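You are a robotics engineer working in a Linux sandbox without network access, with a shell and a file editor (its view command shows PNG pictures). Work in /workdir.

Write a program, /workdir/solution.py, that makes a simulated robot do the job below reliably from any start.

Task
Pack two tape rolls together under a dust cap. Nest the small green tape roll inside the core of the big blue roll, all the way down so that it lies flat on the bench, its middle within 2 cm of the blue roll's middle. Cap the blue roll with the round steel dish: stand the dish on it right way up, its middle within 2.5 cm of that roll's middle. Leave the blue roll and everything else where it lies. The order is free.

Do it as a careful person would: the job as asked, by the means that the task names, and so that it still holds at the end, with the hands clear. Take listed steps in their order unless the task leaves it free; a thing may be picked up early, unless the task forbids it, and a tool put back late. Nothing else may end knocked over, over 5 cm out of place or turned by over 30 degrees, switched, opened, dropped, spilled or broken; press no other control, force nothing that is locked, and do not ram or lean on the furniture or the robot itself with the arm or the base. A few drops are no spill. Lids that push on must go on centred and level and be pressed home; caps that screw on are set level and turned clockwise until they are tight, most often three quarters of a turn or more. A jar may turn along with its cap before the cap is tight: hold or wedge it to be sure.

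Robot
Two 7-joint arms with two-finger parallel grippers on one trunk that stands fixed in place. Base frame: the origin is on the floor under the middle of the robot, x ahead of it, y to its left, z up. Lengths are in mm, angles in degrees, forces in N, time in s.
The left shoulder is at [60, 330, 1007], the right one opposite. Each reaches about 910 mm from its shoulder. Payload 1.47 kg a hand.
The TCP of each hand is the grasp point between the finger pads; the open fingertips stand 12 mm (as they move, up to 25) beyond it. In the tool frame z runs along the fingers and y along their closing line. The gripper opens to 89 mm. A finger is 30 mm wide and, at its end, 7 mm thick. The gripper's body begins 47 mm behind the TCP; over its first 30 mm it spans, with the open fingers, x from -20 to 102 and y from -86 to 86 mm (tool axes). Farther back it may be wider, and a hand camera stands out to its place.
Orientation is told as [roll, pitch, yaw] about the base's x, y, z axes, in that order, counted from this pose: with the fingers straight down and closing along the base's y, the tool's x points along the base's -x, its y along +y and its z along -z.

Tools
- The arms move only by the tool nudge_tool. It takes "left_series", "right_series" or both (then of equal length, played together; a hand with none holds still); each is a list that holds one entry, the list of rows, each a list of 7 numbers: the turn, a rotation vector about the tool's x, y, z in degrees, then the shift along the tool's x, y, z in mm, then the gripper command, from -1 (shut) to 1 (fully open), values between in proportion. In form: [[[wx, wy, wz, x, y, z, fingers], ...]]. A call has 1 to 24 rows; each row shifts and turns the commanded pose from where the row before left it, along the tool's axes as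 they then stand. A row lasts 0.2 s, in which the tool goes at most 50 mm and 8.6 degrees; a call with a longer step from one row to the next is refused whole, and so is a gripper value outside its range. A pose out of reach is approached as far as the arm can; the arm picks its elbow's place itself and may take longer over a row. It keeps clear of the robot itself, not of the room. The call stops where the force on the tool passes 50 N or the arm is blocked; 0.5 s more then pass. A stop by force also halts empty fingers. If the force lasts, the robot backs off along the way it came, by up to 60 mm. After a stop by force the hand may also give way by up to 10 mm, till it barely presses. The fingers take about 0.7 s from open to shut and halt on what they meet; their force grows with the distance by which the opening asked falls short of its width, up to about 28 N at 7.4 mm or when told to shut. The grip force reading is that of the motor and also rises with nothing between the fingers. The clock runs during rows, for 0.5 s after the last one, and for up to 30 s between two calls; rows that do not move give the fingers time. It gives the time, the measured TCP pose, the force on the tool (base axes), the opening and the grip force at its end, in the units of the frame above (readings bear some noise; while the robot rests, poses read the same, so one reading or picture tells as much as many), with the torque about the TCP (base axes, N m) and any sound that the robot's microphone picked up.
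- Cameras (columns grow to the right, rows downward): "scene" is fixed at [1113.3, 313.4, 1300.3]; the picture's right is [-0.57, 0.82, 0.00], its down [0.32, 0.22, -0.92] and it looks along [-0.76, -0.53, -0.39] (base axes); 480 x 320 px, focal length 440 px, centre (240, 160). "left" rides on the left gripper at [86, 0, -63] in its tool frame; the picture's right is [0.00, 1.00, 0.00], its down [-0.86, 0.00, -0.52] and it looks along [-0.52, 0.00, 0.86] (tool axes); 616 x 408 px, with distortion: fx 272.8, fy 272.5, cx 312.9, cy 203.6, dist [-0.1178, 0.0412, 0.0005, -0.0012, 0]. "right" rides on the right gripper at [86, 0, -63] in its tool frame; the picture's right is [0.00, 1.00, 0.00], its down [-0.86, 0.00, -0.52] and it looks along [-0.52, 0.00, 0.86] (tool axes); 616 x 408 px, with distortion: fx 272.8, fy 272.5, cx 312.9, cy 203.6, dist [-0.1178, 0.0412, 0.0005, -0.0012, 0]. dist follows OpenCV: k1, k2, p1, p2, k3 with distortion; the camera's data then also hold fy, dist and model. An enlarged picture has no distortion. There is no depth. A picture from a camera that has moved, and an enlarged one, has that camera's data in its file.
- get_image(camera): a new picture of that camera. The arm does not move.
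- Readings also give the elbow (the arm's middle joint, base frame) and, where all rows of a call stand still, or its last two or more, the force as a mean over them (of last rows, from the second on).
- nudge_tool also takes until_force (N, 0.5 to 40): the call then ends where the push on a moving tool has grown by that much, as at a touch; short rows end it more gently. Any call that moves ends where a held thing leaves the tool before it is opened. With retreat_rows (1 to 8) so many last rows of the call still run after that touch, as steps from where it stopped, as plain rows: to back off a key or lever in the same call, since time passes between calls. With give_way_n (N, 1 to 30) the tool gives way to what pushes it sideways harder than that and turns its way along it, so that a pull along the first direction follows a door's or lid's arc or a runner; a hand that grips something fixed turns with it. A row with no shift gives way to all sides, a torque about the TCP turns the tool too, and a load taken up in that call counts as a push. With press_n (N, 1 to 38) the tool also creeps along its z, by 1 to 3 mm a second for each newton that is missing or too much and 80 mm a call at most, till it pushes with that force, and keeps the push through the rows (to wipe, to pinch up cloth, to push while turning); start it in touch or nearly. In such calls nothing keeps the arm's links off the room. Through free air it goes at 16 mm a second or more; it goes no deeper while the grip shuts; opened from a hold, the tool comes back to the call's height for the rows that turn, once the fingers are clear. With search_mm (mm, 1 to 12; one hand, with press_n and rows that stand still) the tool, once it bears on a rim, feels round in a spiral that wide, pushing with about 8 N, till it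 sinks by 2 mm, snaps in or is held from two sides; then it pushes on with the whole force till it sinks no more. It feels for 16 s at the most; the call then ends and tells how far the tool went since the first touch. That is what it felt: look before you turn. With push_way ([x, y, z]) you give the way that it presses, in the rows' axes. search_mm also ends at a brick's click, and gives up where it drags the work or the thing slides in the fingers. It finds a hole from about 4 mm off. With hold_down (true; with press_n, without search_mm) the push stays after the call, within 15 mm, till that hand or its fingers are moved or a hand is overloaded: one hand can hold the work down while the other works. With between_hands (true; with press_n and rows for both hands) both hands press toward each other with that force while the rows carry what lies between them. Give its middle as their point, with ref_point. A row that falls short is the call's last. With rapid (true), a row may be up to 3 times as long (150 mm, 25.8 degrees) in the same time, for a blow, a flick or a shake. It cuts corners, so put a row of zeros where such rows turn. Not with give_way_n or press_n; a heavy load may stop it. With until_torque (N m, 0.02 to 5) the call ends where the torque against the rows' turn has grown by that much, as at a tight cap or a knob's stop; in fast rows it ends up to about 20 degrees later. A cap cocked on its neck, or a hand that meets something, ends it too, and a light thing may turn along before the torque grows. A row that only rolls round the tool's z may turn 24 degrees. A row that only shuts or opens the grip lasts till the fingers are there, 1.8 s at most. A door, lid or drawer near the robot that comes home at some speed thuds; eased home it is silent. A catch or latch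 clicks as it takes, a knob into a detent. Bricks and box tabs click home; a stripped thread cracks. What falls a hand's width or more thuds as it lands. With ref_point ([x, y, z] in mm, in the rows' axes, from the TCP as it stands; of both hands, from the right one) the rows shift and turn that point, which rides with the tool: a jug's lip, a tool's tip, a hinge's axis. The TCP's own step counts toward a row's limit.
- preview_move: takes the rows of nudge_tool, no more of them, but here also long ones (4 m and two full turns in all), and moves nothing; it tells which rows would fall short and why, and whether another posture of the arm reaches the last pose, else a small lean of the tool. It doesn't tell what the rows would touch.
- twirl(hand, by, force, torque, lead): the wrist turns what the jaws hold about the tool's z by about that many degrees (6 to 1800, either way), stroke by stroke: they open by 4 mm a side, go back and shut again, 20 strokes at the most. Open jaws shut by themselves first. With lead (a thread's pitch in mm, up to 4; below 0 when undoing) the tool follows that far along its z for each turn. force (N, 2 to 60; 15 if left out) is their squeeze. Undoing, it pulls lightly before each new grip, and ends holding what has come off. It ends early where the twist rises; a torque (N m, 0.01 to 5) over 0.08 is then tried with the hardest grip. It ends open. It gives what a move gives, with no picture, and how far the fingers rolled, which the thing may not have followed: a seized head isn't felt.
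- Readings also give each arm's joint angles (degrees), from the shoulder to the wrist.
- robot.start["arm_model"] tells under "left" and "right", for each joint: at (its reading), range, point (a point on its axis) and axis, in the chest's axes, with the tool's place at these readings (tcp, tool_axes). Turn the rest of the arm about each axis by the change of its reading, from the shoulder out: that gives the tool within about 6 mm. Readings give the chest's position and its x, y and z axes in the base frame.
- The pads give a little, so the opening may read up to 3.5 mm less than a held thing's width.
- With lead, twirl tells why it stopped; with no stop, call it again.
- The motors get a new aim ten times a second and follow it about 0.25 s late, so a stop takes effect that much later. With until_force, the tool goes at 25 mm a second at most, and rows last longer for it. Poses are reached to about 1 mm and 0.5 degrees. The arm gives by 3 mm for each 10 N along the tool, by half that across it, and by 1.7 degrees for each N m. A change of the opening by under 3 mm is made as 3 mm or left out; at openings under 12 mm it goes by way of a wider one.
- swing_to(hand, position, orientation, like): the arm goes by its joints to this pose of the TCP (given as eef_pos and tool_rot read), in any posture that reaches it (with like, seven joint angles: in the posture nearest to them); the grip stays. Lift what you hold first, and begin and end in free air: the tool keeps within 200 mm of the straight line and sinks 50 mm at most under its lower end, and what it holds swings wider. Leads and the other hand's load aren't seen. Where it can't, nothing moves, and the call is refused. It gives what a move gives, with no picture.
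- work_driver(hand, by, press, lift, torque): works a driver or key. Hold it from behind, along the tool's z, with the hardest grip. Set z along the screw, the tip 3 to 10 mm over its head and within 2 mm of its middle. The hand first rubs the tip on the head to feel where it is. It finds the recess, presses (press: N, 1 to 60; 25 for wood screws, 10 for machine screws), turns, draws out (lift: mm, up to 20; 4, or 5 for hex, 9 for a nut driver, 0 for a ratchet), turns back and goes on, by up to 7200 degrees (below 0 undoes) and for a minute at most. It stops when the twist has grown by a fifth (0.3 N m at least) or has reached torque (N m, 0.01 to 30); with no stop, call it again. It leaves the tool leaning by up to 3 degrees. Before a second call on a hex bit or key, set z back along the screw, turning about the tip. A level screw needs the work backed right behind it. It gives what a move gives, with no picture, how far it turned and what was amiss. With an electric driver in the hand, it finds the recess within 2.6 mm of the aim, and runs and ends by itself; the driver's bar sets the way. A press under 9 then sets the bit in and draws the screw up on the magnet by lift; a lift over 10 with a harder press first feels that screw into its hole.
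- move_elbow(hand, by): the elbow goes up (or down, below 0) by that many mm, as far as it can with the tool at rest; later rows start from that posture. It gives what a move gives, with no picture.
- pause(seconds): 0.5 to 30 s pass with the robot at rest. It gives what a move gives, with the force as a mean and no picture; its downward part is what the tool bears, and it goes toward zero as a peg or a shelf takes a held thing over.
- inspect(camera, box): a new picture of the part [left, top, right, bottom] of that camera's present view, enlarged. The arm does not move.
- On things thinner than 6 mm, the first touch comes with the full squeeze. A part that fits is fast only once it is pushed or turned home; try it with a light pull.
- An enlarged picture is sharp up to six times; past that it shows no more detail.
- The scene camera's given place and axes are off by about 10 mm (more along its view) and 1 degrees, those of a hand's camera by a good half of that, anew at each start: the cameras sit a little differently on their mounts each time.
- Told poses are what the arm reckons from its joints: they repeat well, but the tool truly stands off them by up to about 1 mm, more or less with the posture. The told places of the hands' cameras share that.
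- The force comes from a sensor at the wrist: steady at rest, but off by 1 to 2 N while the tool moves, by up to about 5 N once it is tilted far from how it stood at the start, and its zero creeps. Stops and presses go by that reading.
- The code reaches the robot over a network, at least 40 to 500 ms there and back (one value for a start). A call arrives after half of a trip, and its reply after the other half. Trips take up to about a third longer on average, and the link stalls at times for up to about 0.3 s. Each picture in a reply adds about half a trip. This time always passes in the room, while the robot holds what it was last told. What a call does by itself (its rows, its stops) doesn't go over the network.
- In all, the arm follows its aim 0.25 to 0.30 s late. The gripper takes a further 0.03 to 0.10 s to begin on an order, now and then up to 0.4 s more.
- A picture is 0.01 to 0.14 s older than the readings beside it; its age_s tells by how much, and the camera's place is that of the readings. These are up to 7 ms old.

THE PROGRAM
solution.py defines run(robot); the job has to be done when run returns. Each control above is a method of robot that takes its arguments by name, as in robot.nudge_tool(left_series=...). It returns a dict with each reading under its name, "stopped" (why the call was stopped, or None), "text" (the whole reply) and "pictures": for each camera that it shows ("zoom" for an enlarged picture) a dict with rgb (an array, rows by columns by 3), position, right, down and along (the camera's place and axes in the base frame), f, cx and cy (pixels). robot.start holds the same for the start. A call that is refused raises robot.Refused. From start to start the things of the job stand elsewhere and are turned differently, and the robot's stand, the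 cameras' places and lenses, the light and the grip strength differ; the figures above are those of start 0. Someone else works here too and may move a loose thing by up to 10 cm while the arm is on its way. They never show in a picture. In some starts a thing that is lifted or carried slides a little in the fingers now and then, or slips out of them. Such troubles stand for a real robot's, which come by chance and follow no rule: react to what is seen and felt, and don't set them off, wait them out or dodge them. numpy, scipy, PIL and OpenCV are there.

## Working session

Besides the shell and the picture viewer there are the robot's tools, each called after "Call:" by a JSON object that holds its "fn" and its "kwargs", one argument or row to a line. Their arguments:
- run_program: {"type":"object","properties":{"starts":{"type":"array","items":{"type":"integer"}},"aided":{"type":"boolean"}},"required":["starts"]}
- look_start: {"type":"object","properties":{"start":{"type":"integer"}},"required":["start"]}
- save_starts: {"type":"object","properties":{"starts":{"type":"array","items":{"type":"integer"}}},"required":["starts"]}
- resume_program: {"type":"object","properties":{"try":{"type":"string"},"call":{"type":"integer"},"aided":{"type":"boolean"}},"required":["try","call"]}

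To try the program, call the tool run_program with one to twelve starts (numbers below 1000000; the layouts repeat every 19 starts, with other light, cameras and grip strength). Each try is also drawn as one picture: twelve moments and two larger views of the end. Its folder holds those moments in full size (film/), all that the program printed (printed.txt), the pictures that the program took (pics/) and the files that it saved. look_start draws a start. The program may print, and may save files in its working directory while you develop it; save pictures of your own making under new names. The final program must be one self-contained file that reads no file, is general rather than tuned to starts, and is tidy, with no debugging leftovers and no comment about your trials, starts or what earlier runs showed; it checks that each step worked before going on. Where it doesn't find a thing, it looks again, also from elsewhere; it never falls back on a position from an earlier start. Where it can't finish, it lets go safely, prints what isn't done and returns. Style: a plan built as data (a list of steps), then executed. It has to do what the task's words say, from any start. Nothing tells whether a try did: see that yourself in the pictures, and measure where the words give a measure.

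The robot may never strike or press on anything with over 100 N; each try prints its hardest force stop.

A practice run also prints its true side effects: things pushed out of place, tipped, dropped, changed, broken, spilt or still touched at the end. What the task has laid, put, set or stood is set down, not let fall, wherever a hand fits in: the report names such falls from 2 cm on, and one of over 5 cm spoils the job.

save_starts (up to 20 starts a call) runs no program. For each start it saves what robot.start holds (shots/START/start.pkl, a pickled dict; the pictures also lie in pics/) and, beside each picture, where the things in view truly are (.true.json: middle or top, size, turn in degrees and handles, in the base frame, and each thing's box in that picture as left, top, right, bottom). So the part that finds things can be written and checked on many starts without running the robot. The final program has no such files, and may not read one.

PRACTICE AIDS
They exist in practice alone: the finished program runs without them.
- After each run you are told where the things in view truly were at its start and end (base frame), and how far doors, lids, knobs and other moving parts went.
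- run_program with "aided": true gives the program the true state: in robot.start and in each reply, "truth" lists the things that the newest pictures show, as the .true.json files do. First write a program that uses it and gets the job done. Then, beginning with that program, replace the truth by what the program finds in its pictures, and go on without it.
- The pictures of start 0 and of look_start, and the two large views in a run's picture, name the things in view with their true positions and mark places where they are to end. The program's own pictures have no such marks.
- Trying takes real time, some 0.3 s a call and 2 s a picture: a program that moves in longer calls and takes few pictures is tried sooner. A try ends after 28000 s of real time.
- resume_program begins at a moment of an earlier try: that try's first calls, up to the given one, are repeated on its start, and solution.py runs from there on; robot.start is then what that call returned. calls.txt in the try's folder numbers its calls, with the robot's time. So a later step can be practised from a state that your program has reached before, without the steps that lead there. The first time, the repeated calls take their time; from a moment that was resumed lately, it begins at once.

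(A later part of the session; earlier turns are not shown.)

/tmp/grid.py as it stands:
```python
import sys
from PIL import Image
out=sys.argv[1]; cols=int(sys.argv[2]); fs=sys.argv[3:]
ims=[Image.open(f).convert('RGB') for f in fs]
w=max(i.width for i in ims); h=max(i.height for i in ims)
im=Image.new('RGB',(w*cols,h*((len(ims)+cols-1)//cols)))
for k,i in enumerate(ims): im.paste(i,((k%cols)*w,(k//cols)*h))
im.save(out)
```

View /tmp/a.png

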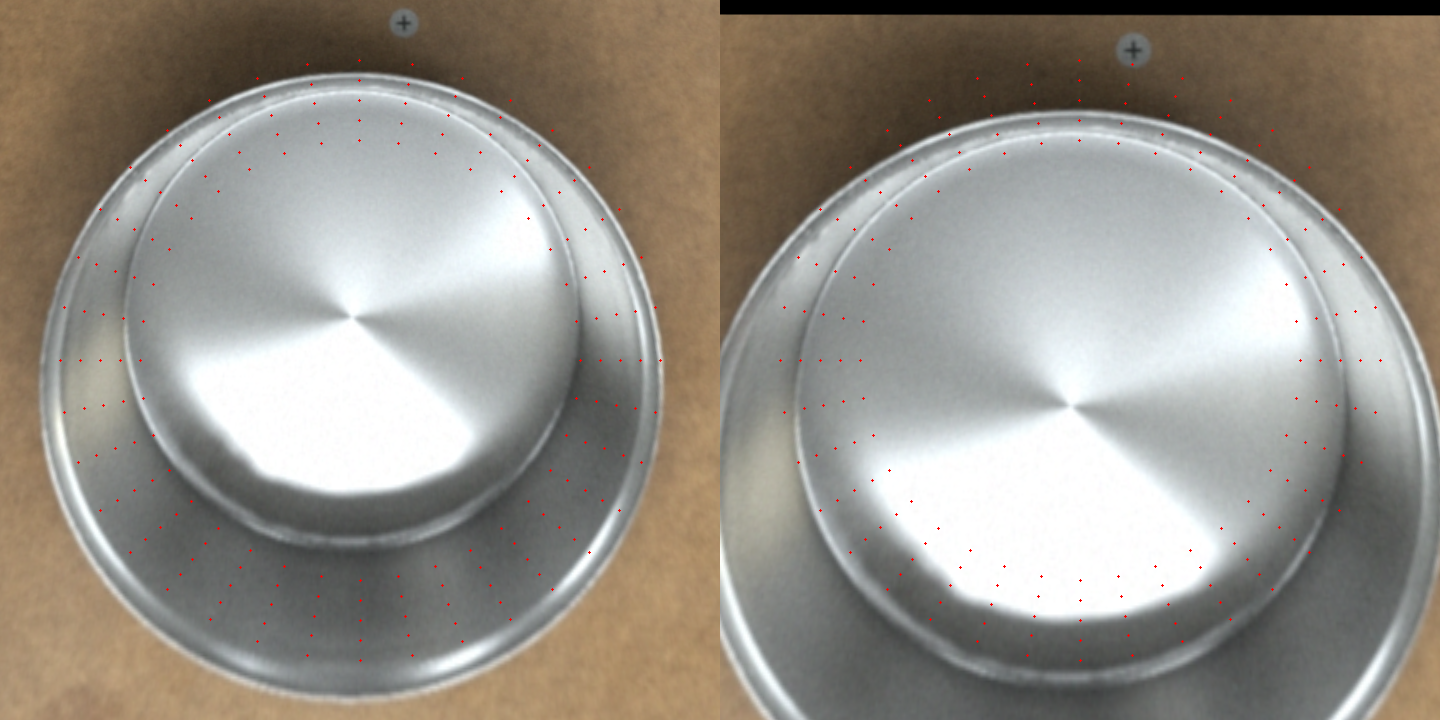

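```bash
cd /workdir; python3 - <<'E'
import pickle, numpy as np
for i in range(20):
    s=pickle.load(open(f'shots/{i}/start.pkl','rb'))
    p=s['pictures']
    print(i,s['left_joint angles'],s['right_joint angles'],[ (round(p[c]['f']),p[c]['rgb'].shape[:2]) for c in p], p['left']['dist'][:2], p['left']['model'], (p['left']['position']-s['left_eef_pos']).round(), (p['right']['position']-s['right_eef_pos']).round())
E
```

```text
0 [30.9, -7.1, 7.3, 89.2, 0.9, 97.9, -141.7] [71.4, -51.9, -33.5, 115.7, -27.3, 108.7, -140.4] [(440, (320, 480)), (273, (408, 616)), (273, (408, 616))] [-0.1178  0.0412] radial [-86.  -1.  63.] [-87.   0.  64.]
1 [40.5, -19.2, -16.4, 115.7, -5.4, 82.8, -154.4] [55.7, -18.8, -17.0, 108.6, -5.4, 89.5, -140.4] [(398, (320, 480)), (273, (408, 616)), (273, (408, 616))] [-0.1178  0.0412] radial [-87.  -1.  63.] [-86.   1.  64.]
2 [41.5, -20.6, -17.8, 117.3, -6.2, 82.5, -154.4] [55.8, -19.8, -17.4, 107.9, -5.8, 91.1, -140.8] [(377, (320, 480)), (273, (408, 616)), (273, (408, 616))] [-0.1178  0.0412] radial [-85.   1.  63.] [-86.  -1.  64.]
3 [67.9, -34.4, -26.6, 114.3, -14.7, 96.9, -136.4] [52.4, -16.8, -13.8, 107.8, -3.8, 88.4, -140.8] [(440, (320, 480)), (273, (408, 616)), (273, (408, 616))] [-0.1178  0.0412] radial [-87.  -0.  63.] [-86.   0.  64.]
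4 [-28.5, -15.0, 3.5, 110.7, 1.1, 84.0, 155.3] [39.4, 2.5, 7.7, 88.4, -0.3, 89.2, -132.7] [(428, (320, 480)), (273, (408, 616)), (273, (408, 616))] [-0.1178  0.0412] radial [-87.  -2.  62.] [-87.   1.  64.]
5 [49.5, -19.5, -12.4, 114.6, -4.2, 84.5, -141.9] [-41.0, -14.4, -3.8, 107.5, -0.9, 86.8, 135.4] [(440, (320, 480)), (273, (408, 616)), (273, (408, 616))] [-0.1178  0.0412] radial [-87.   1.  63.] [-86.   0.  64.]
6 [63.1, -36.6, -23.4, 111.9, -13.8, 101.9, -138.9] [-49.4, -15.6, 12.8, 113.7, 3.5, 81.5, 142.5] [(440, (320, 480)), (273, (408, 616)), (273, (408, 616))] [-0.1178  0.0412] radial [-86.  -1.  63.] [-87.   0.  64.]
7 [60.0, -26.8, -21.5, 111.3, -9.6, 93.9, -140.1] [67.0, -29.3, -25.8, 108.0, -12.4, 98.6, -137.7] [(440, (320, 480)), (273, (408, 616)), (273, (408, 616))] [-0.1178  0.0412] radial [-85.   0.  63.] [-86.  -0.  64.]
8 [51.6, -17.4, -14.1, 99.5, -4.2, 97.4, -142.4] [64.6, -38.3, -24.5, 115.3, -15.1, 100.1, -137.7] [(428, (320, 480)), (273, (408, 616)), (273, (408, 616))] [-0.1178  0.0412] radial [-86.  -0.  63.] [-87.  -0.  64.]
9 [-28.1, -15.6, 5.8, 107.8, 1.6, 87.6, 157.3] [61.9, -57.0, -38.5, 118.9, -33.3, 108.1, -153.1] [(391, (320, 480)), (273, (408, 616)), (273, (408, 616))] [-0.1178  0.0412] radial [-86.  -1.  63.] [-87.   0.  64.]
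10 [51.5, -18.2, -13.7, 108.6, -4.2, 89.1, -141.4] [88.9, -44.3, -49.3, 108.8, -32.7, 101.5, -138.1] [(426, (320, 480)), (273, (408, 616)), (273, (408, 616))] [-0.1178  0.0412] radial [-87.   0.  63.] [-86.   0.  64.]
11 [49.4, -25.5, -14.2, 116.0, -6.1, 88.7, -143.3] [62.0, -28.0, -23.6, 119.4, -10.9, 86.6, -138.4] [(440, (320, 480)), (273, (408, 616)), (273, (408, 616))] [-0.1178  0.0412] radial [-85.   1.  63.] [-86.  -1.  64.]
12 [87.1, -31.9, -47.6, 108.5, -23.1, 93.9, -137.7] [58.2, -20.9, -19.4, 105.5, -6.8, 94.3, -140.5] [(440, (320, 480)), (273, (408, 616)), (273, (408, 616))] [-0.1178  0.0412] radial [-85.   1.  63.] [-86.  -0.  64.]
13 [75.0, -33.1, -31.1, 114.3, -16.4, 94.7, -133.3] [57.9, -22.8, -19.4, 111.6, -7.4, 90.0, -140.2] [(440, (320, 480)), (273, (408, 616)), (273, (408, 616))] [-0.1178  0.0412] radial [-85.   2.  63.] [-86.  -1.  64.]
14 [62.5, -27.1, -22.8, 103.6, -10.4, 101.4, -140.1] [-41.8, -15.1, -2.4, 113.7, -0.6, 81.4, 136.0] [(410, (320, 480)), (273, (408, 616)), (273, (408, 616))] [-0.1178  0.0412] radial [-85.   0.  63.] [-86.  -1.  64.]
15 [41.5, -12.4, -2.7, 110.0, -0.7, 82.3, -141.0] [83.1, -31.5, -46.8, 114.8, -22.5, 88.0, -138.3] [(427, (320, 480)), (273, (408, 616)), (273, (408, 616))] [-0.1178  0.0412] radial [-88.  -0.  63.] [-86.   1.  63.]
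16 [36.7, -11.0, 1.9, 104.9, 0.4, 86.0, -141.4] [63.3, -37.9, -24.9, 121.7, -14.9, 93.4, -137.6] [(440, (320, 480)), (273, (408, 616)), (273, (408, 616))] [-0.1178  0.0412] radial [-86.  -0.  63.] [-86.  -1.  64.]
17 [55.6, -21.2, -17.9, 117.6, -6.3, 82.7, -140.1] [-45.3, -14.7, -0.8, 109.6, -0.2, 85.1, 133.9] [(387, (320, 480)), (273, (408, 616)), (273, (408, 616))] [-0.1178  0.0412] radial [-87.  -1.  63.] [-86.   0.  64.]
18 [45.5, -10.1, -6.9, 92.5, -1.2, 97.5, -141.5] [-27.2, -15.9, -18.9, 111.8, -5.1, 83.3, 135.2] [(377, (320, 480)), (273, (408, 616)), (273, (408, 616))] [-0.1178  0.0412] radial [-85.  -0.  63.] [-87.  -0.  64.]
19 [8.0, 5.7, 25.0, 83.4, -2.4, 91.4, -147.1] [72.3, -50.6, -34.7, 116.4, -27.3, 106.7, -140.0] [(440, (320, 480)), (273, (408, 616)), (273, (408, 616))] [-0.1178  0.0412] radial [-87.   2.  63.] [-85.  -0.  64.]
```

```bash
cd /workdir; cat > dev/kin.py <<'E'
import math, pickle
import numpy as np
from scipy.spatial.transform import Rotation as Rot
R0=np.diag([-1.,1,-1])
def rot(rpy): return Rot.from_euler('xyz',rpy,degrees=True).as_matrix()@R0
def att(yaw,pitch=0,roll=0): return rot([roll,pitch,yaw])
class Kin:
    def __init__(s,start,h):
        m=start['arm_model'][h]; A=np.array(start['chest axes']).T; c=np.array(start['chest position'])
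        s.at=np.array(m['at']); s.range=np.array(m['range']); s.pt=np.array(m['point'])@A.T+c; s.ax=np.array(m['axis'])@A.T
        s.ax/=np.linalg.norm(s.ax,axis=1)[:,None]
        s.tcp=A@m['tcp']+c; s.R=A@np.array(m['tool_axes']).T; s.side=1 if h=='left' else -1
    def fk(s,q):
        Rs=Rot.from_rotvec(s.ax*np.radians(q-s.at)[:,None]).as_matrix()
        R=np.eye(3); t=np.zeros(3); P=[];Ax=[]
        for i in range(7):
            P.append(R@s.pt[i]+t); Ax.append(R@s.ax[i])
            t=t+R@(s.pt[i]-Rs[i]@s.pt[i]); R=R@Rs[i]
        return R@s.tcp+t,R@s.R,np.array(P),np.array(Ax)
    def ik(s,p,R):
        d=p-s.pt[0]; az=-s.side*math.degrees(math.atan2(d[1],d[0])); psi=s.side*math.degrees(math.atan2(-R[0,1],R[1,1]))
        q=np.array([az,20,0,90,0,70,(az+psi)%360-180.]); free=[0,1,3,4,5,6]
        for _ in range(40):
            pp,RR,P,Ax=s.fk(q); e=np.r_[p-pp,200*Rot.from_matrix(R@RR.T).as_rotvec()]
            if np.linalg.norm(e)<.2: return q,np.linalg.norm(P[5]-P[0])
            J=np.c_[np.cross(Ax,pp-P),200*Ax].T[:,free]
            q[free]+=np.clip(np.degrees(np.linalg.solve(J.T@J+25*np.eye(6),J.T@e)),-15,15)
        return None,None
E
python3 - <<'E'
import sys; sys.path.insert(0,'/workdir/dev')
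from kin import *
import time
s=pickle.load(open('/workdir/shots/0/start.pkl','rb'))
for h in ('left','right'):
    k=Kin(s,h)
    for q4 in (0,10,20,23,30,40,50,60): print(q4,round(np.linalg.norm(np.diff(k.fk(np.array([0,0,0,q4,0,0,0.]))[2][[0,5]],axis=0)),1),end='; ')
    print()
k=Kin(s,'right'); t=time.time()
for p,y,pi in (((704,-65,892),-10,0),((685,-5,892),-10,0),((685,-5,930),-10,0),((685,-5,930),-10,-8),((685,-5,980),-10,-8),((430,-300,892),-20,0),((593,-457,892),-40,0),((685,-5,930),-150,10)):
    q,d=k.ik(np.array(p,float),att(y,pi)); print(p,y,pi,None if q is None else (q.round(),round(d)))
print(time.time()-t)
E
```

```text
0 636.0; 10 644.8; 20 648.6; 23 648.8; 30 647.6; 40 641.7; 50 630.9; 60 615.4; 
0 636.0; 10 644.7; 20 648.6; 23 648.8; 30 647.6; 40 641.7; 50 630.9; 60 615.4; 
(704, -65, 892) -10 0 (array([  22.,   55.,    0.,   47.,   -0.,   78., -148.]), 634)
(685, -5, 892) -10 0 (array([  27.,   59.,    0.,   39.,   -0.,   82., -143.]), 642)
(685, -5, 930) -10 0 None
(685, -5, 930) -10 -8 (array([  29.,   47.,    0.,   55.,   -5.,   71., -139.]), 623)
(685, -5, 980) -10 -8 (array([  29.,   49.,    0.,   44.,   -5.,   80., -140.]), 638)
(430, -300, 892) -20 0 (array([   5.,  -13.,    0.,  144.,    0.,   49., -155.]), 324)
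(593, -457, 892) -40 0 (array([ -13.,   19.,    0.,  105.,   -0.,   56., -153.]), 490)
(685, -5, 930) -150 10 (array([27., 43.,  0., 65.,  1., 63., -3.]), 607)
0.011968374252319336
```

```bash
cd /workdir; cat > dev/v1.py <<'E'
Z=np.array([0,0,1.])
def tip(o): return 12+math.sqrt(55**2-(35.465-(88.8-o)/2)**2)-42.04
class B:
    def __init__(s,robot):
        s.r=robot; s.last=robot.start; s.grip={'left':1.,'right':1.}; s.log=[]; s.kin={h:Kin(robot.start,h) for h in ('left','right')}
        s.truth={}; s.take(robot.start)
    def take(s,rep):
        for t in rep.get('truth',[]):
            if t['name'] in('parts dish','masking tape'): s.truth[t['name'][0]]=t
        s.tapes=[t for t in rep.get('truth',[]) if t['name']=='insulating tape']
    def pose(s,h): return np.array(s.last[h+'_eef_pos']),rot(s.last[h+'_tool_rot'])
    def rows(s,h,p,R,g,step=40,ast=8):
        p0,Ra=s.pose(h); p=np.array(p,float)
        rv=Rot.from_matrix(Ra.T@R).as_rotvec()
        n=max(1,math.ceil(np.linalg.norm(p-p0)/step),math.ceil(np.degrees(np.linalg.norm(rv))/ast))
        return [[*map(float,np.degrees(rv)/n),*map(float,(Ra@Rot.from_rotvec(rv*i/n).as_matrix()).T@(p-p0)/n),g] for i in range(n)]
    def call(s,h,rows,tag='',**k):
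        s.last=s.r.nudge_tool(**{h+'_series':[rows]},**k); s.note(h,tag); return s.last
    def note(s,h,tag):
        l=s.last; s.take(l)
        print(tag,'t',l['t'],h[0],l[h+'_eef_pos'],l[h+'_tool_rot'],'F',l[h+'_contact_force'],'M',l[h+'_moment'],'o',l[h+'_opening'],l[h+'_gripper_force'],'J',[round(x) for x in l[h+'_joint angles']],'STOP '+l['stopped'][:150] if l['stopped'] else '', [x for x in l['text'].split('\n') if not x.startswith(('t:','left_','right_','chest','left joints','right joints'))] or '')
        print('      ',[(t['name'][0],t['centre'],t['tilt']) for t in l.get('truth',[]) if t['name'] in('parts dish','masking tape','insulating tape')])
    def move(s,h,p,R,tag='',step=40,ast=8,**k):
        rows=s.rows(h,p,R,s.grip[h],step,ast)
        while rows:
            s.call(h,rows[:24],tag,**k); rows=rows[24:]
            if s.last['stopped']: break
        return s.last
    def fingers(s,h,mm,tag='',n=1):
        s.grip[h]=float(np.clip(mm/88.8*2-1,-1,1)); return s.call(h,[[0,0,0,0,0,0,s.grip[h]]]*n,tag)
    def swing(s,h,p,R,tag='swing'):
        q,d=s.kin[h].ik(np.array(p,float),R)
        s.last=s.r.swing_to(hand=h,position=[float(x) for x in p],orientation=[float(x) for x in Rot.from_matrix(R@R0).as_euler('xyz',degrees=True)],like=[float(x) for x in q]); s.note(h,tag+str(q.round()))
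    def ok(s,h,p,R):
        q,d=s.kin[h].ik(np.array(p,float),R); k=s.kin[h]
        return q is not None and d<636 and np.all(q>k.range[:,0]+10) and np.all(q<k.range[:,1]-10)
    def pic(s,h,name):
        r=s.r.get_image(camera=h); s.take(r); s.log.append((name,r,s.last)); pickle.dump(s.log,open('log.pkl','wb'))
    def park(s,h):
        sd=s.kin[h].side; s.swing(h,[380,sd*480,1120],att(sd*55),'park')
def azim(k,p): return math.degrees(math.atan2(p[1]-k.pt[0][1],p[0]-k.pt[0][0]))
def run(robot):
    b=B(robot); bench=860
    g=max(b.tapes,key=lambda t:(t['yaw']!=-90,t['centre'][1])); G=np.array(g['centre']); Bl=np.array(b.truth['m']['centre'])
    def pose(h,c,t,z):
        k=b.kin[h]; R=att(k.side*max(0,k.side*azim(k,c)+20),-t); return np.array([c[0],c[1],bench+z])-R[:,2]*tip(62),R
    h,t=next((h,t) for t in (0,4,8,12,16) for h in ('right','left') if all(b.ok(h,*pose(h,c,t,z)) for c in (G,Bl) for z in (10,75)))
    print('green by',h,t); o='left' if h=='right' else 'right'
    b.park(o); b.swing(h,*pose(h,G,t+10,170)); b.move(h,*pose(h,G,t,70),'hover'); b.pic(h,'hover')
    G=np.array(min(b.tapes,key=lambda q:np.linalg.norm(q['centre']-G))['centre'])
    b.fingers(h,80); b.move(h,*pose(h,G,t,25),'near'); b.pic(h,'near')
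    G2=np.array(min(b.tapes,key=lambda q:np.linalg.norm(q['centre']-G))['centre'])
    if np.linalg.norm(G2-G)>3: G=G2; print('MOVED'); b.move(h,*pose(h,G,t,45),'near')
    b.move(h,*pose(h,G,t,11.5),'down',step=4,until_force=4); b.pic(h,'down')
    b.fingers(h,0,'grip',2); b.pic(h,'gripped')
    b.move(h,*pose(h,G,t,46),'lift',step=15); b.pic(h,'lifted')
    b.move(h,*pose(h,Bl,t,46),'carry',step=25); b.pic(h,'carried')
    Bl=np.array(b.truth['m']['centre'])
    b.move(h,*pose(h,Bl,t,40),'align',step=25); b.pic(h,'aligned')
    b.move(h,*pose(h,Bl,t,20),'lower',step=3,until_force=3); b.pic(h,'lowered')
    p,R=b.pose(h); b.move(h,p+Z*1,R,'ease')
    b.fingers(h,70,'release'); b.move(h,*pose(h,Bl,t,70),'up'); b.pic(h,'nested')
    p,R=b.pose(h); b.move(h,p+[-80,0,80],R,'away')
    D=np.array(b.truth['p']['centre'])
    def dpose(h,c,z,fl=9):
        k=b.kin[h]; a=azim(k,c); u=-np.array([math.cos(math.radians(a)),math.sin(math.radians(a)),0])
        R=att(a+k.side*90,0,-k.side*fl); return np.array([c[0],c[1],bench+z])+u*69-R[:,2]*24.4,R
    h2=next(h for h in ('left','right') if all(b.ok(h,*dpose(h,c,z)) for c in (D,Bl) for z in (15,80)))
    if h2!=h: b.park(h)
    h=h2; print('dish by',h)
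    p,R=dpose(h,D,120); b.swing(h,p+[-40,0,0],R); b.fingers(h,36); b.pic(h,'dhover'); D=np.array(b.truth['p']['centre'])
    b.move(h,*dpose(h,D,55),'near'); b.pic(h,'dnear'); D2=np.array(b.truth['p']['centre'])
    if np.linalg.norm(D2-D)>3: D=D2; print('MOVED'); b.move(h,*dpose(h,D,55),'near')
    b.move(h,*dpose(h,D,17),'down',step=5,until_force=5)
    b.fingers(h,0,'grip',2); b.pic(h,'dgripped')
    b.move(h,*dpose(h,D,17+42),'lift',step=15); b.pic(h,'dlifted')
    Bl=np.array(b.truth['m']['centre'])
    b.move(h,*dpose(h,Bl,17+42),'carry',step=25); b.pic(h,'dcarried')
    b.move(h,*dpose(h,Bl,17+20),'lower',step=3,until_force=3); b.pic(h,'dlowered')
    b.fingers(h,30,'release'); b.move(h,*dpose(h,Bl,90),'up',step=15); b.pic(h,'capped')
E
cat dev/kin.py dev/v1.py > solution.py
```

```text
(no output)
```

Call:
{"fn": "run_program", "kwargs": {
  "starts": [0,1,4],
  "aided": true
}}

```text
start 0: the program ran to its end; ended at 43 s after 41 calls; force stops 0; side effects: masking tape was pushed out of place; insulating tape was pushed out of place; picture: runs/003_start0/film.png
truly, at the start (base frame, mm): insulating tape middle [522.0, -286.0, 869.0], turned 16.0 degrees; bench front top [620.0, 175.0, 860.0], turned -90.0 degrees; parts dish middle [630.0, 59.0, 881.0], turned -1.0 degrees; masking tape middle [661.0, -270.0, 872.0], turned -90.0 degrees; insulating tape middle [660.0, -398.0, 869.0], turned -90.0 degrees
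truly, at the end (base frame, mm): insulating tape middle [655.0, -378.0, 869.0], turned 26.0 degrees; bench front top [620.0, 175.0, 860.0], turned -90.0 degrees; parts dish middle [654.0, -261.0, 881.0], turned -25.0 degrees; masking tape middle [654.0, -387.0, 872.0], turned -94.0 degrees; insulating tape middle [662.0, -471.0, 869.0], turned -94.0 degrees; servo horn middle [819.0, -362.0, 901.0], turned to 20.0 degrees (shut -62.0, open 62.0); black test servo middle [815.0, -350.0, 879.0], turned -90.0 degrees; aileron trim knob middle [832.0, -205.0, 910.0], turned to -0.0 degrees (shut -90.0, open 90.0); test servo lead middle [814.0, -432.0, 861.0]; transmitter switch middle [829.0, -95.0, 905.0], turned to -12.0 degrees (shut -12.0, open 12.0); aileron stick middle [892.0, -196.0, 925.0], turned to 0.0 degrees (shut 0.0, open 25.0); radio transmitter middle [886.0, -150.0, 885.0], turned -90.0 degrees; flap lever middle [879.0, -104.0, 922.0], turned to -25.0 degrees (shut -25.0, open 25.0); tester switch middle [923.0, -321.0, 889.0], turned to -12.0 degrees (shut -12.0, open 12.0); test servo plug middle [883.0, -425.0, 861.0], turned -37.0 degrees; tester knob middle [923.0, -352.0, 894.0], turned to -0.0 degrees (shut -120.0, open 120.0)
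truly, parts that move: servo horn turns from -62 (shut) to 62 (open) degrees: 20 at the start, 20 to 20 on the way, 20 at the end; aileron trim knob turns from -90 (shut) to 90 (open) degrees: -0 at the start, -0 to -0 on the way, -0 at the end; transmitter switch turns from -12 (shut) to 12 (open) degrees: -12 at the start, -12 to -12 on the way, -12 at the end; aileron stick turns from 0 (shut) to 25 (open) degrees: 0 at the start, 0 to 0 on the way, 0 at the end; flap lever turns from -25 (shut) to 25 (open) degrees: -25 at the start, -25 to -25 on the way, -25 at the end; tester switch turns from -12 (shut) to 12 (open) degrees: -12 at the start, -12 to -12 on the way, -12 at the end; tester knob turns from -120 (shut) to 120 (open) degrees: -0 at the start, -0 to -0 on the way, -0 at the end; bench scale tare button slides from 0 (shut) to 2 (open) mm: -0 at the start, -0 to -0 on the way, -0 at the end
 59.0, 881.0], 0), ('m', [661.0, -270.0, 872.0], 0)]
near t 28.1 r [569.4, 17.1, 938.6] [9.0, 0.0, -55.8] F [0.0, 0.1, -0.5] M [0.0, 0.01, -0.01] o 35.6 0.1 J [34, 23, 1, 94, 0, 54, -90]  
       [('i', [659.0, -271.0, 869.0], 0), ('p', [630.0, 59.0, 881.0], 0), ('m', [661.0, -270.0, 872.0], 0)]
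down t 30.5 r [569.5, 18.6, 901.8] [9.1, 0.0, -55.7] F [0.2, 0.1, 0.3] M [-0.02, 0.04, 0.01] o 35.6 0.0 J [33, 25, 1, 97, -1, 49, -89]  
       [('i', [659.0, -271.0, 869.0], 0), ('p', [630.0, 59.0, 881.0], 0), ('m', [661.0, -270.0, 872.0], 0)]
grip t 32.0 r [571.2, 19.8, 907.7] [10.7, 0.0, -55.7] F [0.4, 0.0, 4.2] M [0.38, -0.46, 0.01] o 6.4 27.9 J [33, 24, 1, 98, -1, 47, -89]  
       [('i', [659.0, -271.0, 869.0], 0), ('p', [629.0, 59.0, 883.0], 3), ('m', [661.0, -270.0, 872.0], 0)]
lift t 33.5 r [569.0, 16.9, 935.3] [6.8, 0.0, -55.7] F [-0.1, 0.0, -3.6] M [-0.1, 0.16, -0.01] o 4.4 26.8 J [33, 25, 2, 91, -1, 57, -90]  
       [('i', [659.0, -271.0, 869.0], 0), ('p', [623.0, 54.0, 898.0], 14), ('m', [661.0, -270.0, 872.0], 0)]
carry t 37.6 r [590.2, -276.8, 944.0] [9.2, 0.3, -84.1] F [0.2, 0.4, -3.1] M [-0.1, 0.22, -0.02] o 3.2 25.2 J [15, 7, -10, 115, 2, 49, -92]  
       [('i', [655.0, -377.0, 869.0], 0), ('p', [659.0, -263.0, 896.0], 15), ('m', [655.0, -386.0, 872.0], 0), ('i', [662.0, -470.0, 869.0], 0)]
lower t 39.2 r [589.6, -276.3, 938.8] [9.2, 0.3, -84.1] F [0.1, 0.5, -3.1] M [-0.06, 0.19, 0.01] o 3.2 25.6 J [15, 7, -10, 116, 2, 48, -92] STOP stopped in row 4 (right hand): the force on the tool changed by as much as was asked; the commanded pose now lies on the row's line, as far along as t ["stopped in row 4 (right hand): the force on the tool changed by as much as was asked; the commanded pose now lies on the row's line, as far along as the tool got"]
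       [('i', [655.0, -378.0, 869.0], 0), ('p', [658.0, -263.0, 891.0], 15), ('m', [654.0, -387.0, 872.0], 0), ('i', [662.0, -471.0, 869.0], 0)]
release t 41.2 r [588.8, -276.8, 937.2] [9.2, 0.3, -84.1] F [0.3, 0.3, 0.1] M [-0.04, 0.05, 0.0] o 30.0 0.0 J [15, 7, -10, 116, 2, 48, -92]  
       [('i', [655.0, -378.0, 869.0], 0), ('p', [654.0, -261.0, 881.0], 0), ('m', [654.0, -387.0, 872.0], 0), ('i', [662.0, -471.0, 869.0], 0)]
up t 42.5 r [588.9, -276.9, 975.1] [9.2, -0.3, -84.6] F [0.0, 0.2, 0.0] M [-0.02, 0.02, -0.01] o 30.0 0.0 J [15, 5, -10, 112, 0, 54, -90]  
       [('i', [655.0, -378.0, 869.0], 0), ('p', [654.0, -261.0, 881.0], 0), ('m', [654.0, -387.0, 872.0], 0), ('i', [662.0, -471.0, 869.0], 0)]

start 1: the program ran to its end; ended at 46 s after 43 calls; force stops 0; side effects: masking tape was pushed out of place; picture: runs/003_start1/film.png
truly, at the start (base frame, mm): insulating tape middle [603.0, -143.0, 869.0], turned -132.0 degrees; bench front top [520.0, 225.0, 860.0], turned -90.0 degrees; parts dish middle [515.0, 295.0, 881.0], turned 10.0 degrees; masking tape middle [493.0, -8.0, 872.0], turned -90.0 degrees; insulating tape middle [560.0, -294.0, 869.0], turned -90.0 degrees; black battery lead middle [748.0, 316.0, 871.0]; red battery lead middle [751.0, 323.0, 871.0]; blue tape wrap middle [769.0, 211.0, 863.0], turned -166.0 degrees; aileron trim knob middle [732.0, -155.0, 910.0], turned to -0.0 degrees (shut -90.0, open 90.0); flight controller middle [763.0, 312.0, 869.0], turned 46.0 degrees; battery plug middle [716.0, 426.0, 894.0], turned -90.0 degrees; yellow data tail middle [785.0, 286.0, 895.0]; teal data tail middle [785.0, 284.0, 893.0]; transmitter switch middle [729.0, -45.0, 905.0], turned to -12.0 degrees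 (shut -12.0, open 12.0); receiver plug middle [779.0, 266.0, 868.0], turned 46.0 degrees; black heat-shrink middle [803.0, 250.0, 904.0], turned -90.0 degrees
truly, at the end (base frame, mm): insulating tape middle [477.0, -94.0, 869.0], turned -116.0 degrees; bench front top [520.0, 225.0, 860.0], turned -90.0 degrees; parts dish middle [490.0, -1.0, 888.0], turned -17.0 degrees; masking tape middle [475.0, -102.0, 872.0], turned -86.0 degrees; transmitter switch middle [729.0, -45.0, 905.0], turned to -12.0 degrees (shut -12.0, open 12.0); aileron trim knob middle [732.0, -155.0, 910.0], turned to -0.0 degrees (shut -90.0, open 90.0); flap lever middle [779.0, -54.0, 922.0], turned to -25.0 degrees (shut -25.0, open 25.0); insulating tape middle [560.0, -294.0, 869.0], turned -90.0 degrees; radio transmitter middle [786.0, -100.0, 885.0], turned -90.0 degrees; blue tape wrap middle [769.0, 211.0, 863.0], turned -166.0 degrees; vice jaw middle [399.0, -830.0, 930.0], slid to 0.0 (shut 0.0, open 80.0); bench scale tare button middle [689.0, -570.0, 879.0], slid to -0.0 (shut 0.0, open 2.0); aileron stick middle [792.0, -146.0, 925.0], turned to 0.0 degrees (shut 0.0, open 25.0); red supply lead middle [796.0, 214.0, 880.0]; black supply lead middle [799.0, 212.0, 880.0]; vice screw bar middle [325.0, -830.0, 906.0], turned to 0.0 degrees (shut 0.0, open -200.0)
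truly, parts that move: aileron trim knob turns from -90 (shut) to 90 (open) degrees: -0 at the start, -0 to -0 on the way, -0 at the end; transmitter switch turns from -12 (shut) to 12 (open) degrees: -12 at the start, -12 to -12 on the way, -12 at the end; aileron stick turns from 0 (shut) to 25 (open) degrees: 0 at the start, 0 to 0 on the way, 0 at the end; flap lever turns from -25 (shut) to 25 (open) degrees: -25 at the start, -25 to -25 on the way, -25 at the end; servo horn turns from -62 (shut) to 62 (open) degrees: 20 at the start, 20 to 20 on the way, 20 at the end; tester switch turns from -12 (shut) to 12 (open) degrees: -12 at the start, -12 to -12 on the way, -12 at the end; tester knob turns from -120 (shut) to 120 (open) degrees: -0 at the start, -0 to -0 on the way, -0 at the end; vice jaw slides from 0 (shut) to 80 (open) mm: 0 at the start, 0 to 0 on the way, 0 at the end
ear t 32.8 l [442.3, 300.4, 939.1] [-8.8, 0.1, 85.8] F [0.0, -0.4, 0.1] M [0.06, -0.01, 0.02] o 35.7 0.0 J [6, -21, -2, 145, -1, 47, -89]  
       [('i', [491.0, -9.0, 869.0], 0), ('p', [515.0, 295.0, 881.0], 0), ('m', [494.0, -7.0, 872.0], 0), ('i', [560.0, -294.0, 869.0], 0)]
down t 35.3 l [442.5, 300.4, 901.0] [-9.2, -0.4, 85.2] F [0.0, -0.4, -0.1] M [0.06, 0.0, 0.01] o 35.7 0.1 J [6, -18, -2, 149, -1, 39, -89]  
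       [('i', [491.0, -9.0, 869.0], 0), ('p', [515.0, 295.0, 881.0], 0), ('m', [494.0, -7.0, 872.0], 0)]
grip t 36.8 l [444.8, 300.6, 905.9] [-10.7, -0.4, 85.4] F [-1.7, 0.1, 5.2] M [0.03, -0.62, 0.06] o 6.4 27.8 J [6, -18, -2, 150, -1, 38, -89]  
       [('i', [491.0, -9.0, 869.0], 0), ('p', [514.0, 295.0, 883.0], 2), ('m', [494.0, -7.0, 872.0], 0)]
lift t 38.3 l [441.1, 300.8, 939.4] [-7.4, 0.0, 85.4] F [-0.6, -0.4, -0.3] M [0.07, 0.04, 0.02] o 7.2 0.2 J [6, -20, -2, 144, -1, 49, -89]  
       [('i', [491.0, -9.0, 869.0], 0), ('p', [504.0, 296.0, 893.0], 18), ('m', [494.0, -7.0, 872.0], 0), ('i', [560.0, -294.0, 869.0], 0)]
carry t 41.6 l [436.5, 37.1, 943.1] [-9.6, 0.2, 52.2] F [-0.1, 0.1, -0.9] M [-0.06, 0.04, -0.01] o 3.5 25.8 J [24, -4, 14, 128, 2, 46, -91]  
       [('i', [478.0, -91.0, 869.0], 0), ('p', [492.0, -4.0, 906.0], 10), ('m', [475.0, -99.0, 872.0], 0), ('i', [560.0, -294.0, 869.0], 0)]
lower t 43.1 l [437.6, 37.8, 941.4] [-9.2, 0.0, 52.4] F [-0.3, 0.2, 0.3] M [-0.05, -0.05, 0.04] o 3.5 25.7 J [24, -3, 14, 128, 1, 46, -91] STOP stopped in row 3 (left hand): the force on the tool changed by as much as was asked; the commanded pose now lies on the row's line, as far along as th ["stopped in row 3 (left hand): the force on the tool changed by as much as was asked; the commanded pose now lies on the row's line, as far along as the tool got"]
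       [('i', [478.0, -92.0, 869.0], 0), ('p', [493.0, -3.0, 904.0], 9), ('m', [475.0, -99.0, 872.0], 0), ('i', [560.0, -294.0, 869.0], 0)]
release t 44.6 l [437.7, 37.7, 941.7] [-9.2, 0.0, 52.3] F [0.1, -0.4, 0.2] M [0.06, 0.01, 0.0] o 29.9 0.0 J [24, -3, 14, 128, 1, 46, -91]  
       [('i', [477.0, -94.0, 869.0], 0), ('p', [490.0, -1.0, 888.0], 10), ('m', [475.0, -102.0, 872.0], 0), ('i', [560.0, -294.0, 869.0], 0)]
up t 45.9 l [435.5, 37.8, 974.0] [-8.7, 0.0, 52.4] F [-0.2, -0.1, -0.2] M [0.01, -0.03, 0.01] o 29.9 0.0 J [24, -5, 14, 124, 2, 52, -91]  
       [('i', [477.0, -94.0, 869.0], 0), ('p', [490.0, -1.0, 888.0], 10), ('m', [475.0, -102.0, 872.0], 0), ('i', [560.0, -294.0, 869.0], 0)]

start 4: the program ran to its end; ended at 55 s after 43 calls; force stops 0; side effects: masking tape was pushed out of place; picture: runs/003_start4/film.png
truly, at the start (base frame, mm): insulating tape middle [437.0, 7.0, 869.0], turned -72.0 degrees; bench front top [520.0, 225.0, 860.0], turned -90.0 degrees; parts dish middle [553.0, 615.0, 881.0], turned -16.0 degrees; masking tape middle [447.0, 185.0, 872.0], turned -90.0 degrees; insulating tape middle [560.0, -68.0, 869.0], turned -90.0 degrees; battery plug middle [716.0, 426.0, 894.0], turned -90.0 degrees; flight battery middle [716.0, 462.0, 876.0], turned -90.0 degrees; long black supply lead middle [754.0, 470.0, 863.0]; long red supply lead middle [756.0, 465.0, 863.0]; transmitter switch middle [729.0, -45.0, 905.0], turned to -12.0 degrees (shut -12.0, open 12.0); radio receiver middle [780.0, 439.0, 865.0], turned -90.0 degrees; red battery lead middle [751.0, 323.0, 871.0]; black battery lead middle [748.0, 316.0, 871.0]; aileron trim knob middle [732.0, -155.0, 910.0], turned to -0.0 degrees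 (shut -90.0, open 90.0); controller power lead middle [794.0, 429.0, 863.0]; flap lever middle [779.0, -54.0, 922.0], turned to -25.0 degrees (shut -25.0, open 25.0)
truly, at the end (base frame, mm): insulating tape middle [416.0, 143.0, 869.0], turned -89.0 degrees; bench front top [520.0, 225.0, 860.0], turned -90.0 degrees; parts dish middle [446.0, 201.0, 899.0], turned -45.0 degrees; masking tape middle [409.0, 138.0, 872.0], turned -119.0 degrees; insulating tape middle [560.0, -68.0, 869.0], turned -90.0 degrees; black battery lead middle [748.0, 316.0, 871.0]; vice jaw middle [399.0, -830.0, 930.0], slid to 0.0 (shut 0.0, open 80.0); bench scale tare button middle [689.0, -570.0, 879.0], slid to -0.0 (shut 0.0, open 2.0); red battery lead middle [751.0, 323.0, 871.0]; blue tape wrap middle [769.0, 211.0, 863.0], turned -166.0 degrees; battery plug middle [716.0, 426.0, 894.0], turned -90.0 degrees; flight controller middle [763.0, 312.0, 869.0], turned 46.0 degrees; vice screw bar middle [325.0, -830.0, 906.0], turned to 0.0 degrees (shut 0.0, open -200.0); receiver plug middle [779.0, 266.0, 868.0], turned 46.0 degrees; teal data tail middle [785.0, 284.0, 893.0]; yellow data tail middle [785.0, 286.0, 895.0]
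truly, parts that move: transmitter switch turns from -12 (shut) to 12 (open) degrees: -12 at the start, -12 to -12 on the way, -12 at the end; aileron trim knob turns from -90 (shut) to 90 (open) degrees: -0 at the start, -0 to -0 on the way, -0 at the end; flap lever turns from -25 (shut) to 25 (open) degrees: -25 at the start, -25 to -25 on the way, -25 at the end; aileron stick turns from 0 (shut) to 25 (open) degrees: 0 at the start, 0 to 0 on the way, 0 at the end; tweezers prong turns from 0 (shut) to 5 (open) degrees: -0 at the start, -0 to -0 on the way, -0 at the end; vice jaw slides from 0 (shut) to 80 (open) mm: 0 at the start, 0 to 0 on the way, 0 at the end; bench scale tare button slides from 0 (shut) to 2 (open) mm: -0 at the start, -0 to -0 on the way, -0 at the end; vice screw bar turns from 0 (shut) to -200 (open) degrees: 0 at the start, 0 to 0 on the way, 0 at the end
.0], 0), ('m', [447.0, 186.0, 872.0], 0)]
near t 39.1 l [489.8, 578.3, 939.3] [-9.0, 0.0, 120.2] F [-0.3, 0.1, 0.2] M [-0.03, -0.03, -0.01] o 35.6 0.1 J [-30, 1, 0, 124, 0, 47, -90]  
       [('i', [447.0, 186.0, 869.0], 0), ('p', [553.0, 615.0, 881.0], 0), ('m', [447.0, 186.0, 872.0], 0)]
down t 41.9 l [489.8, 578.6, 901.7] [-9.0, 0.0, 119.7] F [0.0, -0.2, -0.3] M [0.04, 0.0, 0.0] o 35.6 0.1 J [-30, 4, 0, 127, 0, 41, -90]  
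       [('i', [447.0, 186.0, 869.0], 0), ('p', [553.0, 615.0, 881.0], 0), ('m', [447.0, 186.0, 872.0], 0)]
grip t 43.4 l [490.5, 580.1, 906.3] [-10.5, -0.1, 119.9] F [-1.3, 0.5, 4.9] M [0.27, -0.54, 0.08] o 8.4 27.9 J [-30, 3, -1, 127, 0, 39, -90]  
       [('i', [447.0, 186.0, 869.0], 0), ('p', [552.0, 613.0, 883.0], 2), ('m', [447.0, 186.0, 872.0], 0)]
lift t 45.8 l [490.5, 578.1, 938.5] [-7.5, 0.0, 119.9] F [0.1, 0.5, -3.2] M [-0.14, 0.17, -0.01] o 5.9 27.6 J [-29, 2, -1, 122, 0, 49, -90]  
       [('i', [447.0, 186.0, 869.0], 0), ('p', [548.0, 609.0, 903.0], 13), ('m', [447.0, 186.0, 872.0], 0)]
carry t 49.9 l [378.8, 211.0, 943.2] [-9.5, 0.2, 69.7] F [0.7, 0.7, -0.5] M [-0.04, -0.11, 0.11] o 5.9 27.0 J [-1, -34, 20, 152, 15, 51, -102]  
       [('i', [416.0, 143.0, 869.0], 0), ('p', [441.0, 186.0, 912.0], 10), ('m', [409.0, 139.0, 872.0], 0), ('i', [560.0, -68.0, 869.0], 0)]
lower t 51.4 l [379.5, 210.9, 942.9] [-9.1, 0.2, 69.3] F [-0.5, 0.4, 0.2] M [-0.14, -0.15, 0.02] o 5.9 27.7 J [-1, -33, 20, 152, 15, 51, -102] STOP stopped in row 3 (left hand): the force on the tool changed by as much as was asked; the commanded pose now lies on the row's line, as far along as th ["stopped in row 3 (left hand): the force on the tool changed by as much as was asked; the commanded pose now lies on the row's line, as far along as the tool got"]
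       [('i', [416.0, 143.0, 869.0], 0), ('p', [442.0, 186.0, 911.0], 10), ('m', [410.0, 139.0, 873.0], 0), ('i', [560.0, -68.0, 869.0], 0)]
release t 53.2 l [379.2, 211.2, 942.5] [-9.1, 0.2, 69.3] F [-0.4, 0.1, -0.2] M [-0.01, -0.07, 0.01] o 30.0 0.0 J [-1, -33, 20, 152, 15, 51, -102]  
       [('i', [416.0, 143.0, 869.0], 0), ('p', [446.0, 202.0, 900.0], 30), ('m', [410.0, 139.0, 872.0], 0), ('i', [560.0, -68.0, 869.0], 0)]
up t 54.6 l [378.7, 211.4, 974.7] [-8.9, -0.4, 69.8] F [-0.1, -0.1, -0.1] M [0.02, -0.02, 0.0] o 30.0 0.1 J [-1, -35, 20, 148, 14, 58, -101]  
       [('i', [416.0, 143.0, 869.0], 0), ('p', [446.0, 201.0, 899.0], 31), ('m', [409.0, 138.0, 872.0], 0), ('i', [560.0, -68.0, 869.0], 0)]
```

```bash
cd /workdir; for s in 1 4; do sed -n '1,34p' runs/003_start$s/printed.txt | sed -e 's/STOP.*/STOP/' -e "s/, ('[pm]', [^)]*)//g" -e 's/ M \[[^]]*\]//' | paste - - | tr -s ' ' | cut -c1-230 | tail -n +3 | head -12; done; cd runs/003_start0/pics; ls *.png | tr '\n' ' '; python3 /tmp/grid.py /tmp/a.png 3 $(ls *.png | grep -v ^000 | sed -n '1p;3p;5p;7p;8p;9p;10p;11p;13p')
```

```text
 [('i', [603.0, -143.0, 869.0], 0), ('i', [560.0, -294.0, 869.0], 0)]	hover t 5.2 r [603.4, -142.3, 950.3] [0.1, -0.4, -0.7] F [-0.1, 0.2, -0.1] o 88.7 0.1 J [18, 21, 1, 93, -1, 66, -160] 
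 [('i', [606.0, -98.0, 870.0], 0), ('i', [560.0, -294.0, 869.0], 0)]	 t 6.6 r [603.5, -142.3, 950.6] [0.1, -0.5, -0.7] F [-0.1, 0.1, -0.2] o 80.0 0.0 J [18, 21, 1, 93, -1, 66, -160] 
 [('i', [608.0, -73.0, 869.0], 0), ('i', [560.0, -294.0, 869.0], 0)]	near t 7.8 r [607.0, -89.7, 905.8] [0.0, 0.1, -0.3] F [0.0, 0.3, -0.4] o 80.0 0.0 J [21, 28, 3, 90, -2, 63, -155] 
 [('i', [608.0, -73.0, 869.0], 0), ('i', [560.0, -294.0, 869.0], 0)]	MOVED
near t 9.1 r [607.0, -73.6, 924.5] [0.0, 0.1, 0.2] F [-0.4, 0.3, 0.0] o 80.0 0.1 J [22, 28, 4, 86, -2, 66, -154] 	 [('i', [608.0, -73.0, 869.0], 0), ('i', [560.0, -294.0, 869.0], 0)]
down t 11.6 r [608.9, -72.5, 892.1] [0.0, 0.1, 0.2] F [0.0, 0.2, 0.1] o 80.0 0.1 J [22, 30, 4, 88, -2, 62, -154] 	 [('i', [608.0, -73.0, 869.0], 0), ('i', [560.0, -294.0, 869.0], 0)]
grip t 13.3 r [609.0, -72.4, 892.6] [0.1, 0.1, 0.2] F [0.0, 0.2, 0.0] o 61.2 27.5 J [22, 30, 4, 88, -2, 62, -154] 	 [('i', [608.0, -73.0, 870.0], 0), ('i', [560.0, -294.0, 869.0], 0)]
lift t 14.8 r [608.0, -73.0, 926.1] [-0.3, 0.2, -0.3] F [0.0, 0.5, -0.4] o 61.2 27.4 J [22, 28, 4, 85, -2, 67, -153] 	 [('i', [607.0, -74.0, 903.0], 0), ('i', [560.0, -294.0, 869.0], 0)]
carry t 16.9 r [492.5, -8.4, 925.6] [0.2, -0.1, 0.0] F [-0.2, 0.1, -0.5] o 61.2 27.5 J [28, 15, 9, 105, -3, 60, -142] 	 [('i', [492.0, -9.0, 903.0], 0), ('i', [560.0, -294.0, 869.0], 0)]
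align t 18.0 r [493.0, -8.2, 920.1] [0.2, -0.1, 0.1] F [-0.2, 0.6, -0.3] o 61.2 27.9 J [28, 16, 9, 105, -3, 59, -142] 	 [('i', [492.0, -8.0, 897.0], 0), ('i', [560.0, -294.0, 869.0], 0)]
lower t 20.5 r [493.6, -7.3, 905.6] [-0.3, -0.3, 0.2] F [-0.1, -0.2, 0.2] o 61.2 27.6 J [29, 17, 9, 106, -4, 57, -141] STOP	 [('i', [493.0, -8.0, 883.0], 0), ('i', [560.0, -294.0, 869.0], 0)]
ease t 21.6 r [492.8, -8.1, 906.5] [-0.2, -0.3, 0.2] F [-0.2, 0.0, -0.4] o 61.2 27.6 J [29, 17, 9, 106, -4, 57, -141] 	 [('i', [492.0, -9.0, 883.0], 0), ('i', [560.0, -294.0, 869.0], 0)]
 [('i', [437.0, 7.0, 869.0], 0), ('i', [560.0, -68.0, 869.0], 0)]	hover t 9.4 r [437.9, 7.5, 950.0] [0.2, -0.5, 0.1] F [-0.4, -0.1, 0.6] o 88.8 0.0 J [36, 8, 6, 111, -1, 61, -138] 
 [('i', [437.0, 7.0, 869.0], 0), ('i', [560.0, -68.0, 869.0], 0)]	 t 10.9 r [437.7, 7.3, 949.5] [0.2, -0.5, 0.1] F [0.0, 0.0, -0.1] o 79.9 0.1 J [36, 8, 6, 111, -1, 61, -138] 
 [('i', [437.0, 7.0, 869.0], 0), ('i', [560.0, -68.0, 869.0], 0)]	near t 12.0 r [436.8, 7.9, 906.4] [0.2, 0.1, 0.0] F [-0.2, -0.2, 0.3] o 79.9 0.1 J [41, 10, 1, 114, 0, 55, -138] 
 [('i', [487.0, 7.0, 870.0], 0), ('i', [560.0, -68.0, 869.0], 0)]	MOVED
near t 13.4 r [507.8, 6.5, 924.4] [-0.2, 0.4, 0.0] F [0.0, 0.5, 0.2] o 79.9 0.0 J [37, 20, 0, 99, 0, 62, -143] 	 [('i', [507.0, 7.0, 869.0], 0), ('i', [560.0, -68.0, 869.0], 0)]
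down t 16.0 r [506.7, 7.4, 891.5] [0.2, 0.0, 0.0] F [0.0, 0.0, 0.3] o 79.9 0.1 J [37, 21, 0, 102, 0, 57, -143] 	 [('i', [507.0, 7.0, 869.0], 0), ('i', [560.0, -68.0, 869.0], 0)]
grip t 17.8 r [506.6, 7.9, 892.3] [-0.1, -0.4, 0.1] F [-0.1, -0.2, 0.0] o 59.9 28.0 J [37, 21, 0, 102, 0, 56, -143] 	 [('i', [507.0, 9.0, 870.0], 0), ('i', [560.0, -68.0, 869.0], 0)]
lift t 19.4 r [506.7, 6.7, 925.5] [0.2, 0.1, 0.1] F [-0.4, -0.1, -0.4] o 59.9 28.2 J [37, 19, 0, 99, 0, 62, -143] 	 [('i', [507.0, 8.0, 903.0], 1), ('i', [560.0, -68.0, 869.0], 0)]
carry t 22.0 r [447.6, 185.2, 926.1] [0.1, 0.1, -0.1] F [0.1, -0.4, -0.7] o 59.9 28.0 J [51, 37, 4, 71, -2, 72, -126] 	 [('i', [447.0, 186.0, 903.0], 1), ('i', [560.0, -68.0, 869.0], 0)]
align t 23.2 r [447.6, 184.6, 921.4] [0.1, 0.1, -0.1] F [0.0, 0.4, -0.1] o 59.9 27.9 J [50, 37, 4, 72, -2, 71, -126] 	 [('i', [448.0, 185.0, 899.0], 1), ('i', [560.0, -68.0, 869.0], 0)]
lower t 25.9 r [447.0, 185.4, 906.5] [-0.2, -0.2, -0.1] F [0.3, -0.2, 0.7] o 59.9 27.7 J [51, 38, 4, 73, -3, 69, -125] STOP	 [('i', [447.0, 186.0, 884.0], 0), ('i', [560.0, -68.0, 869.0], 0)]
ease t 27.1 r [446.6, 185.4, 907.0] [-0.3, -0.2, -0.1] F [-0.1, -0.1, -0.3] o 59.9 27.6 J [51, 38, 4, 73, -3, 69, -125] 	 [('i', [447.0, 186.0, 884.0], 0), ('i', [560.0, -68.0, 869.0], 0)]
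000_left.png 000_right.png 000_scene.png 005_right.png 008_right.png 010_right.png 013_right.png 015_right.png 017_right.png 019_right.png 022_right.png 026_right.png 031_right.png 033_right.png 037_right.png 039_right.png 042_right.png 044_right.png 047_right.png 
```

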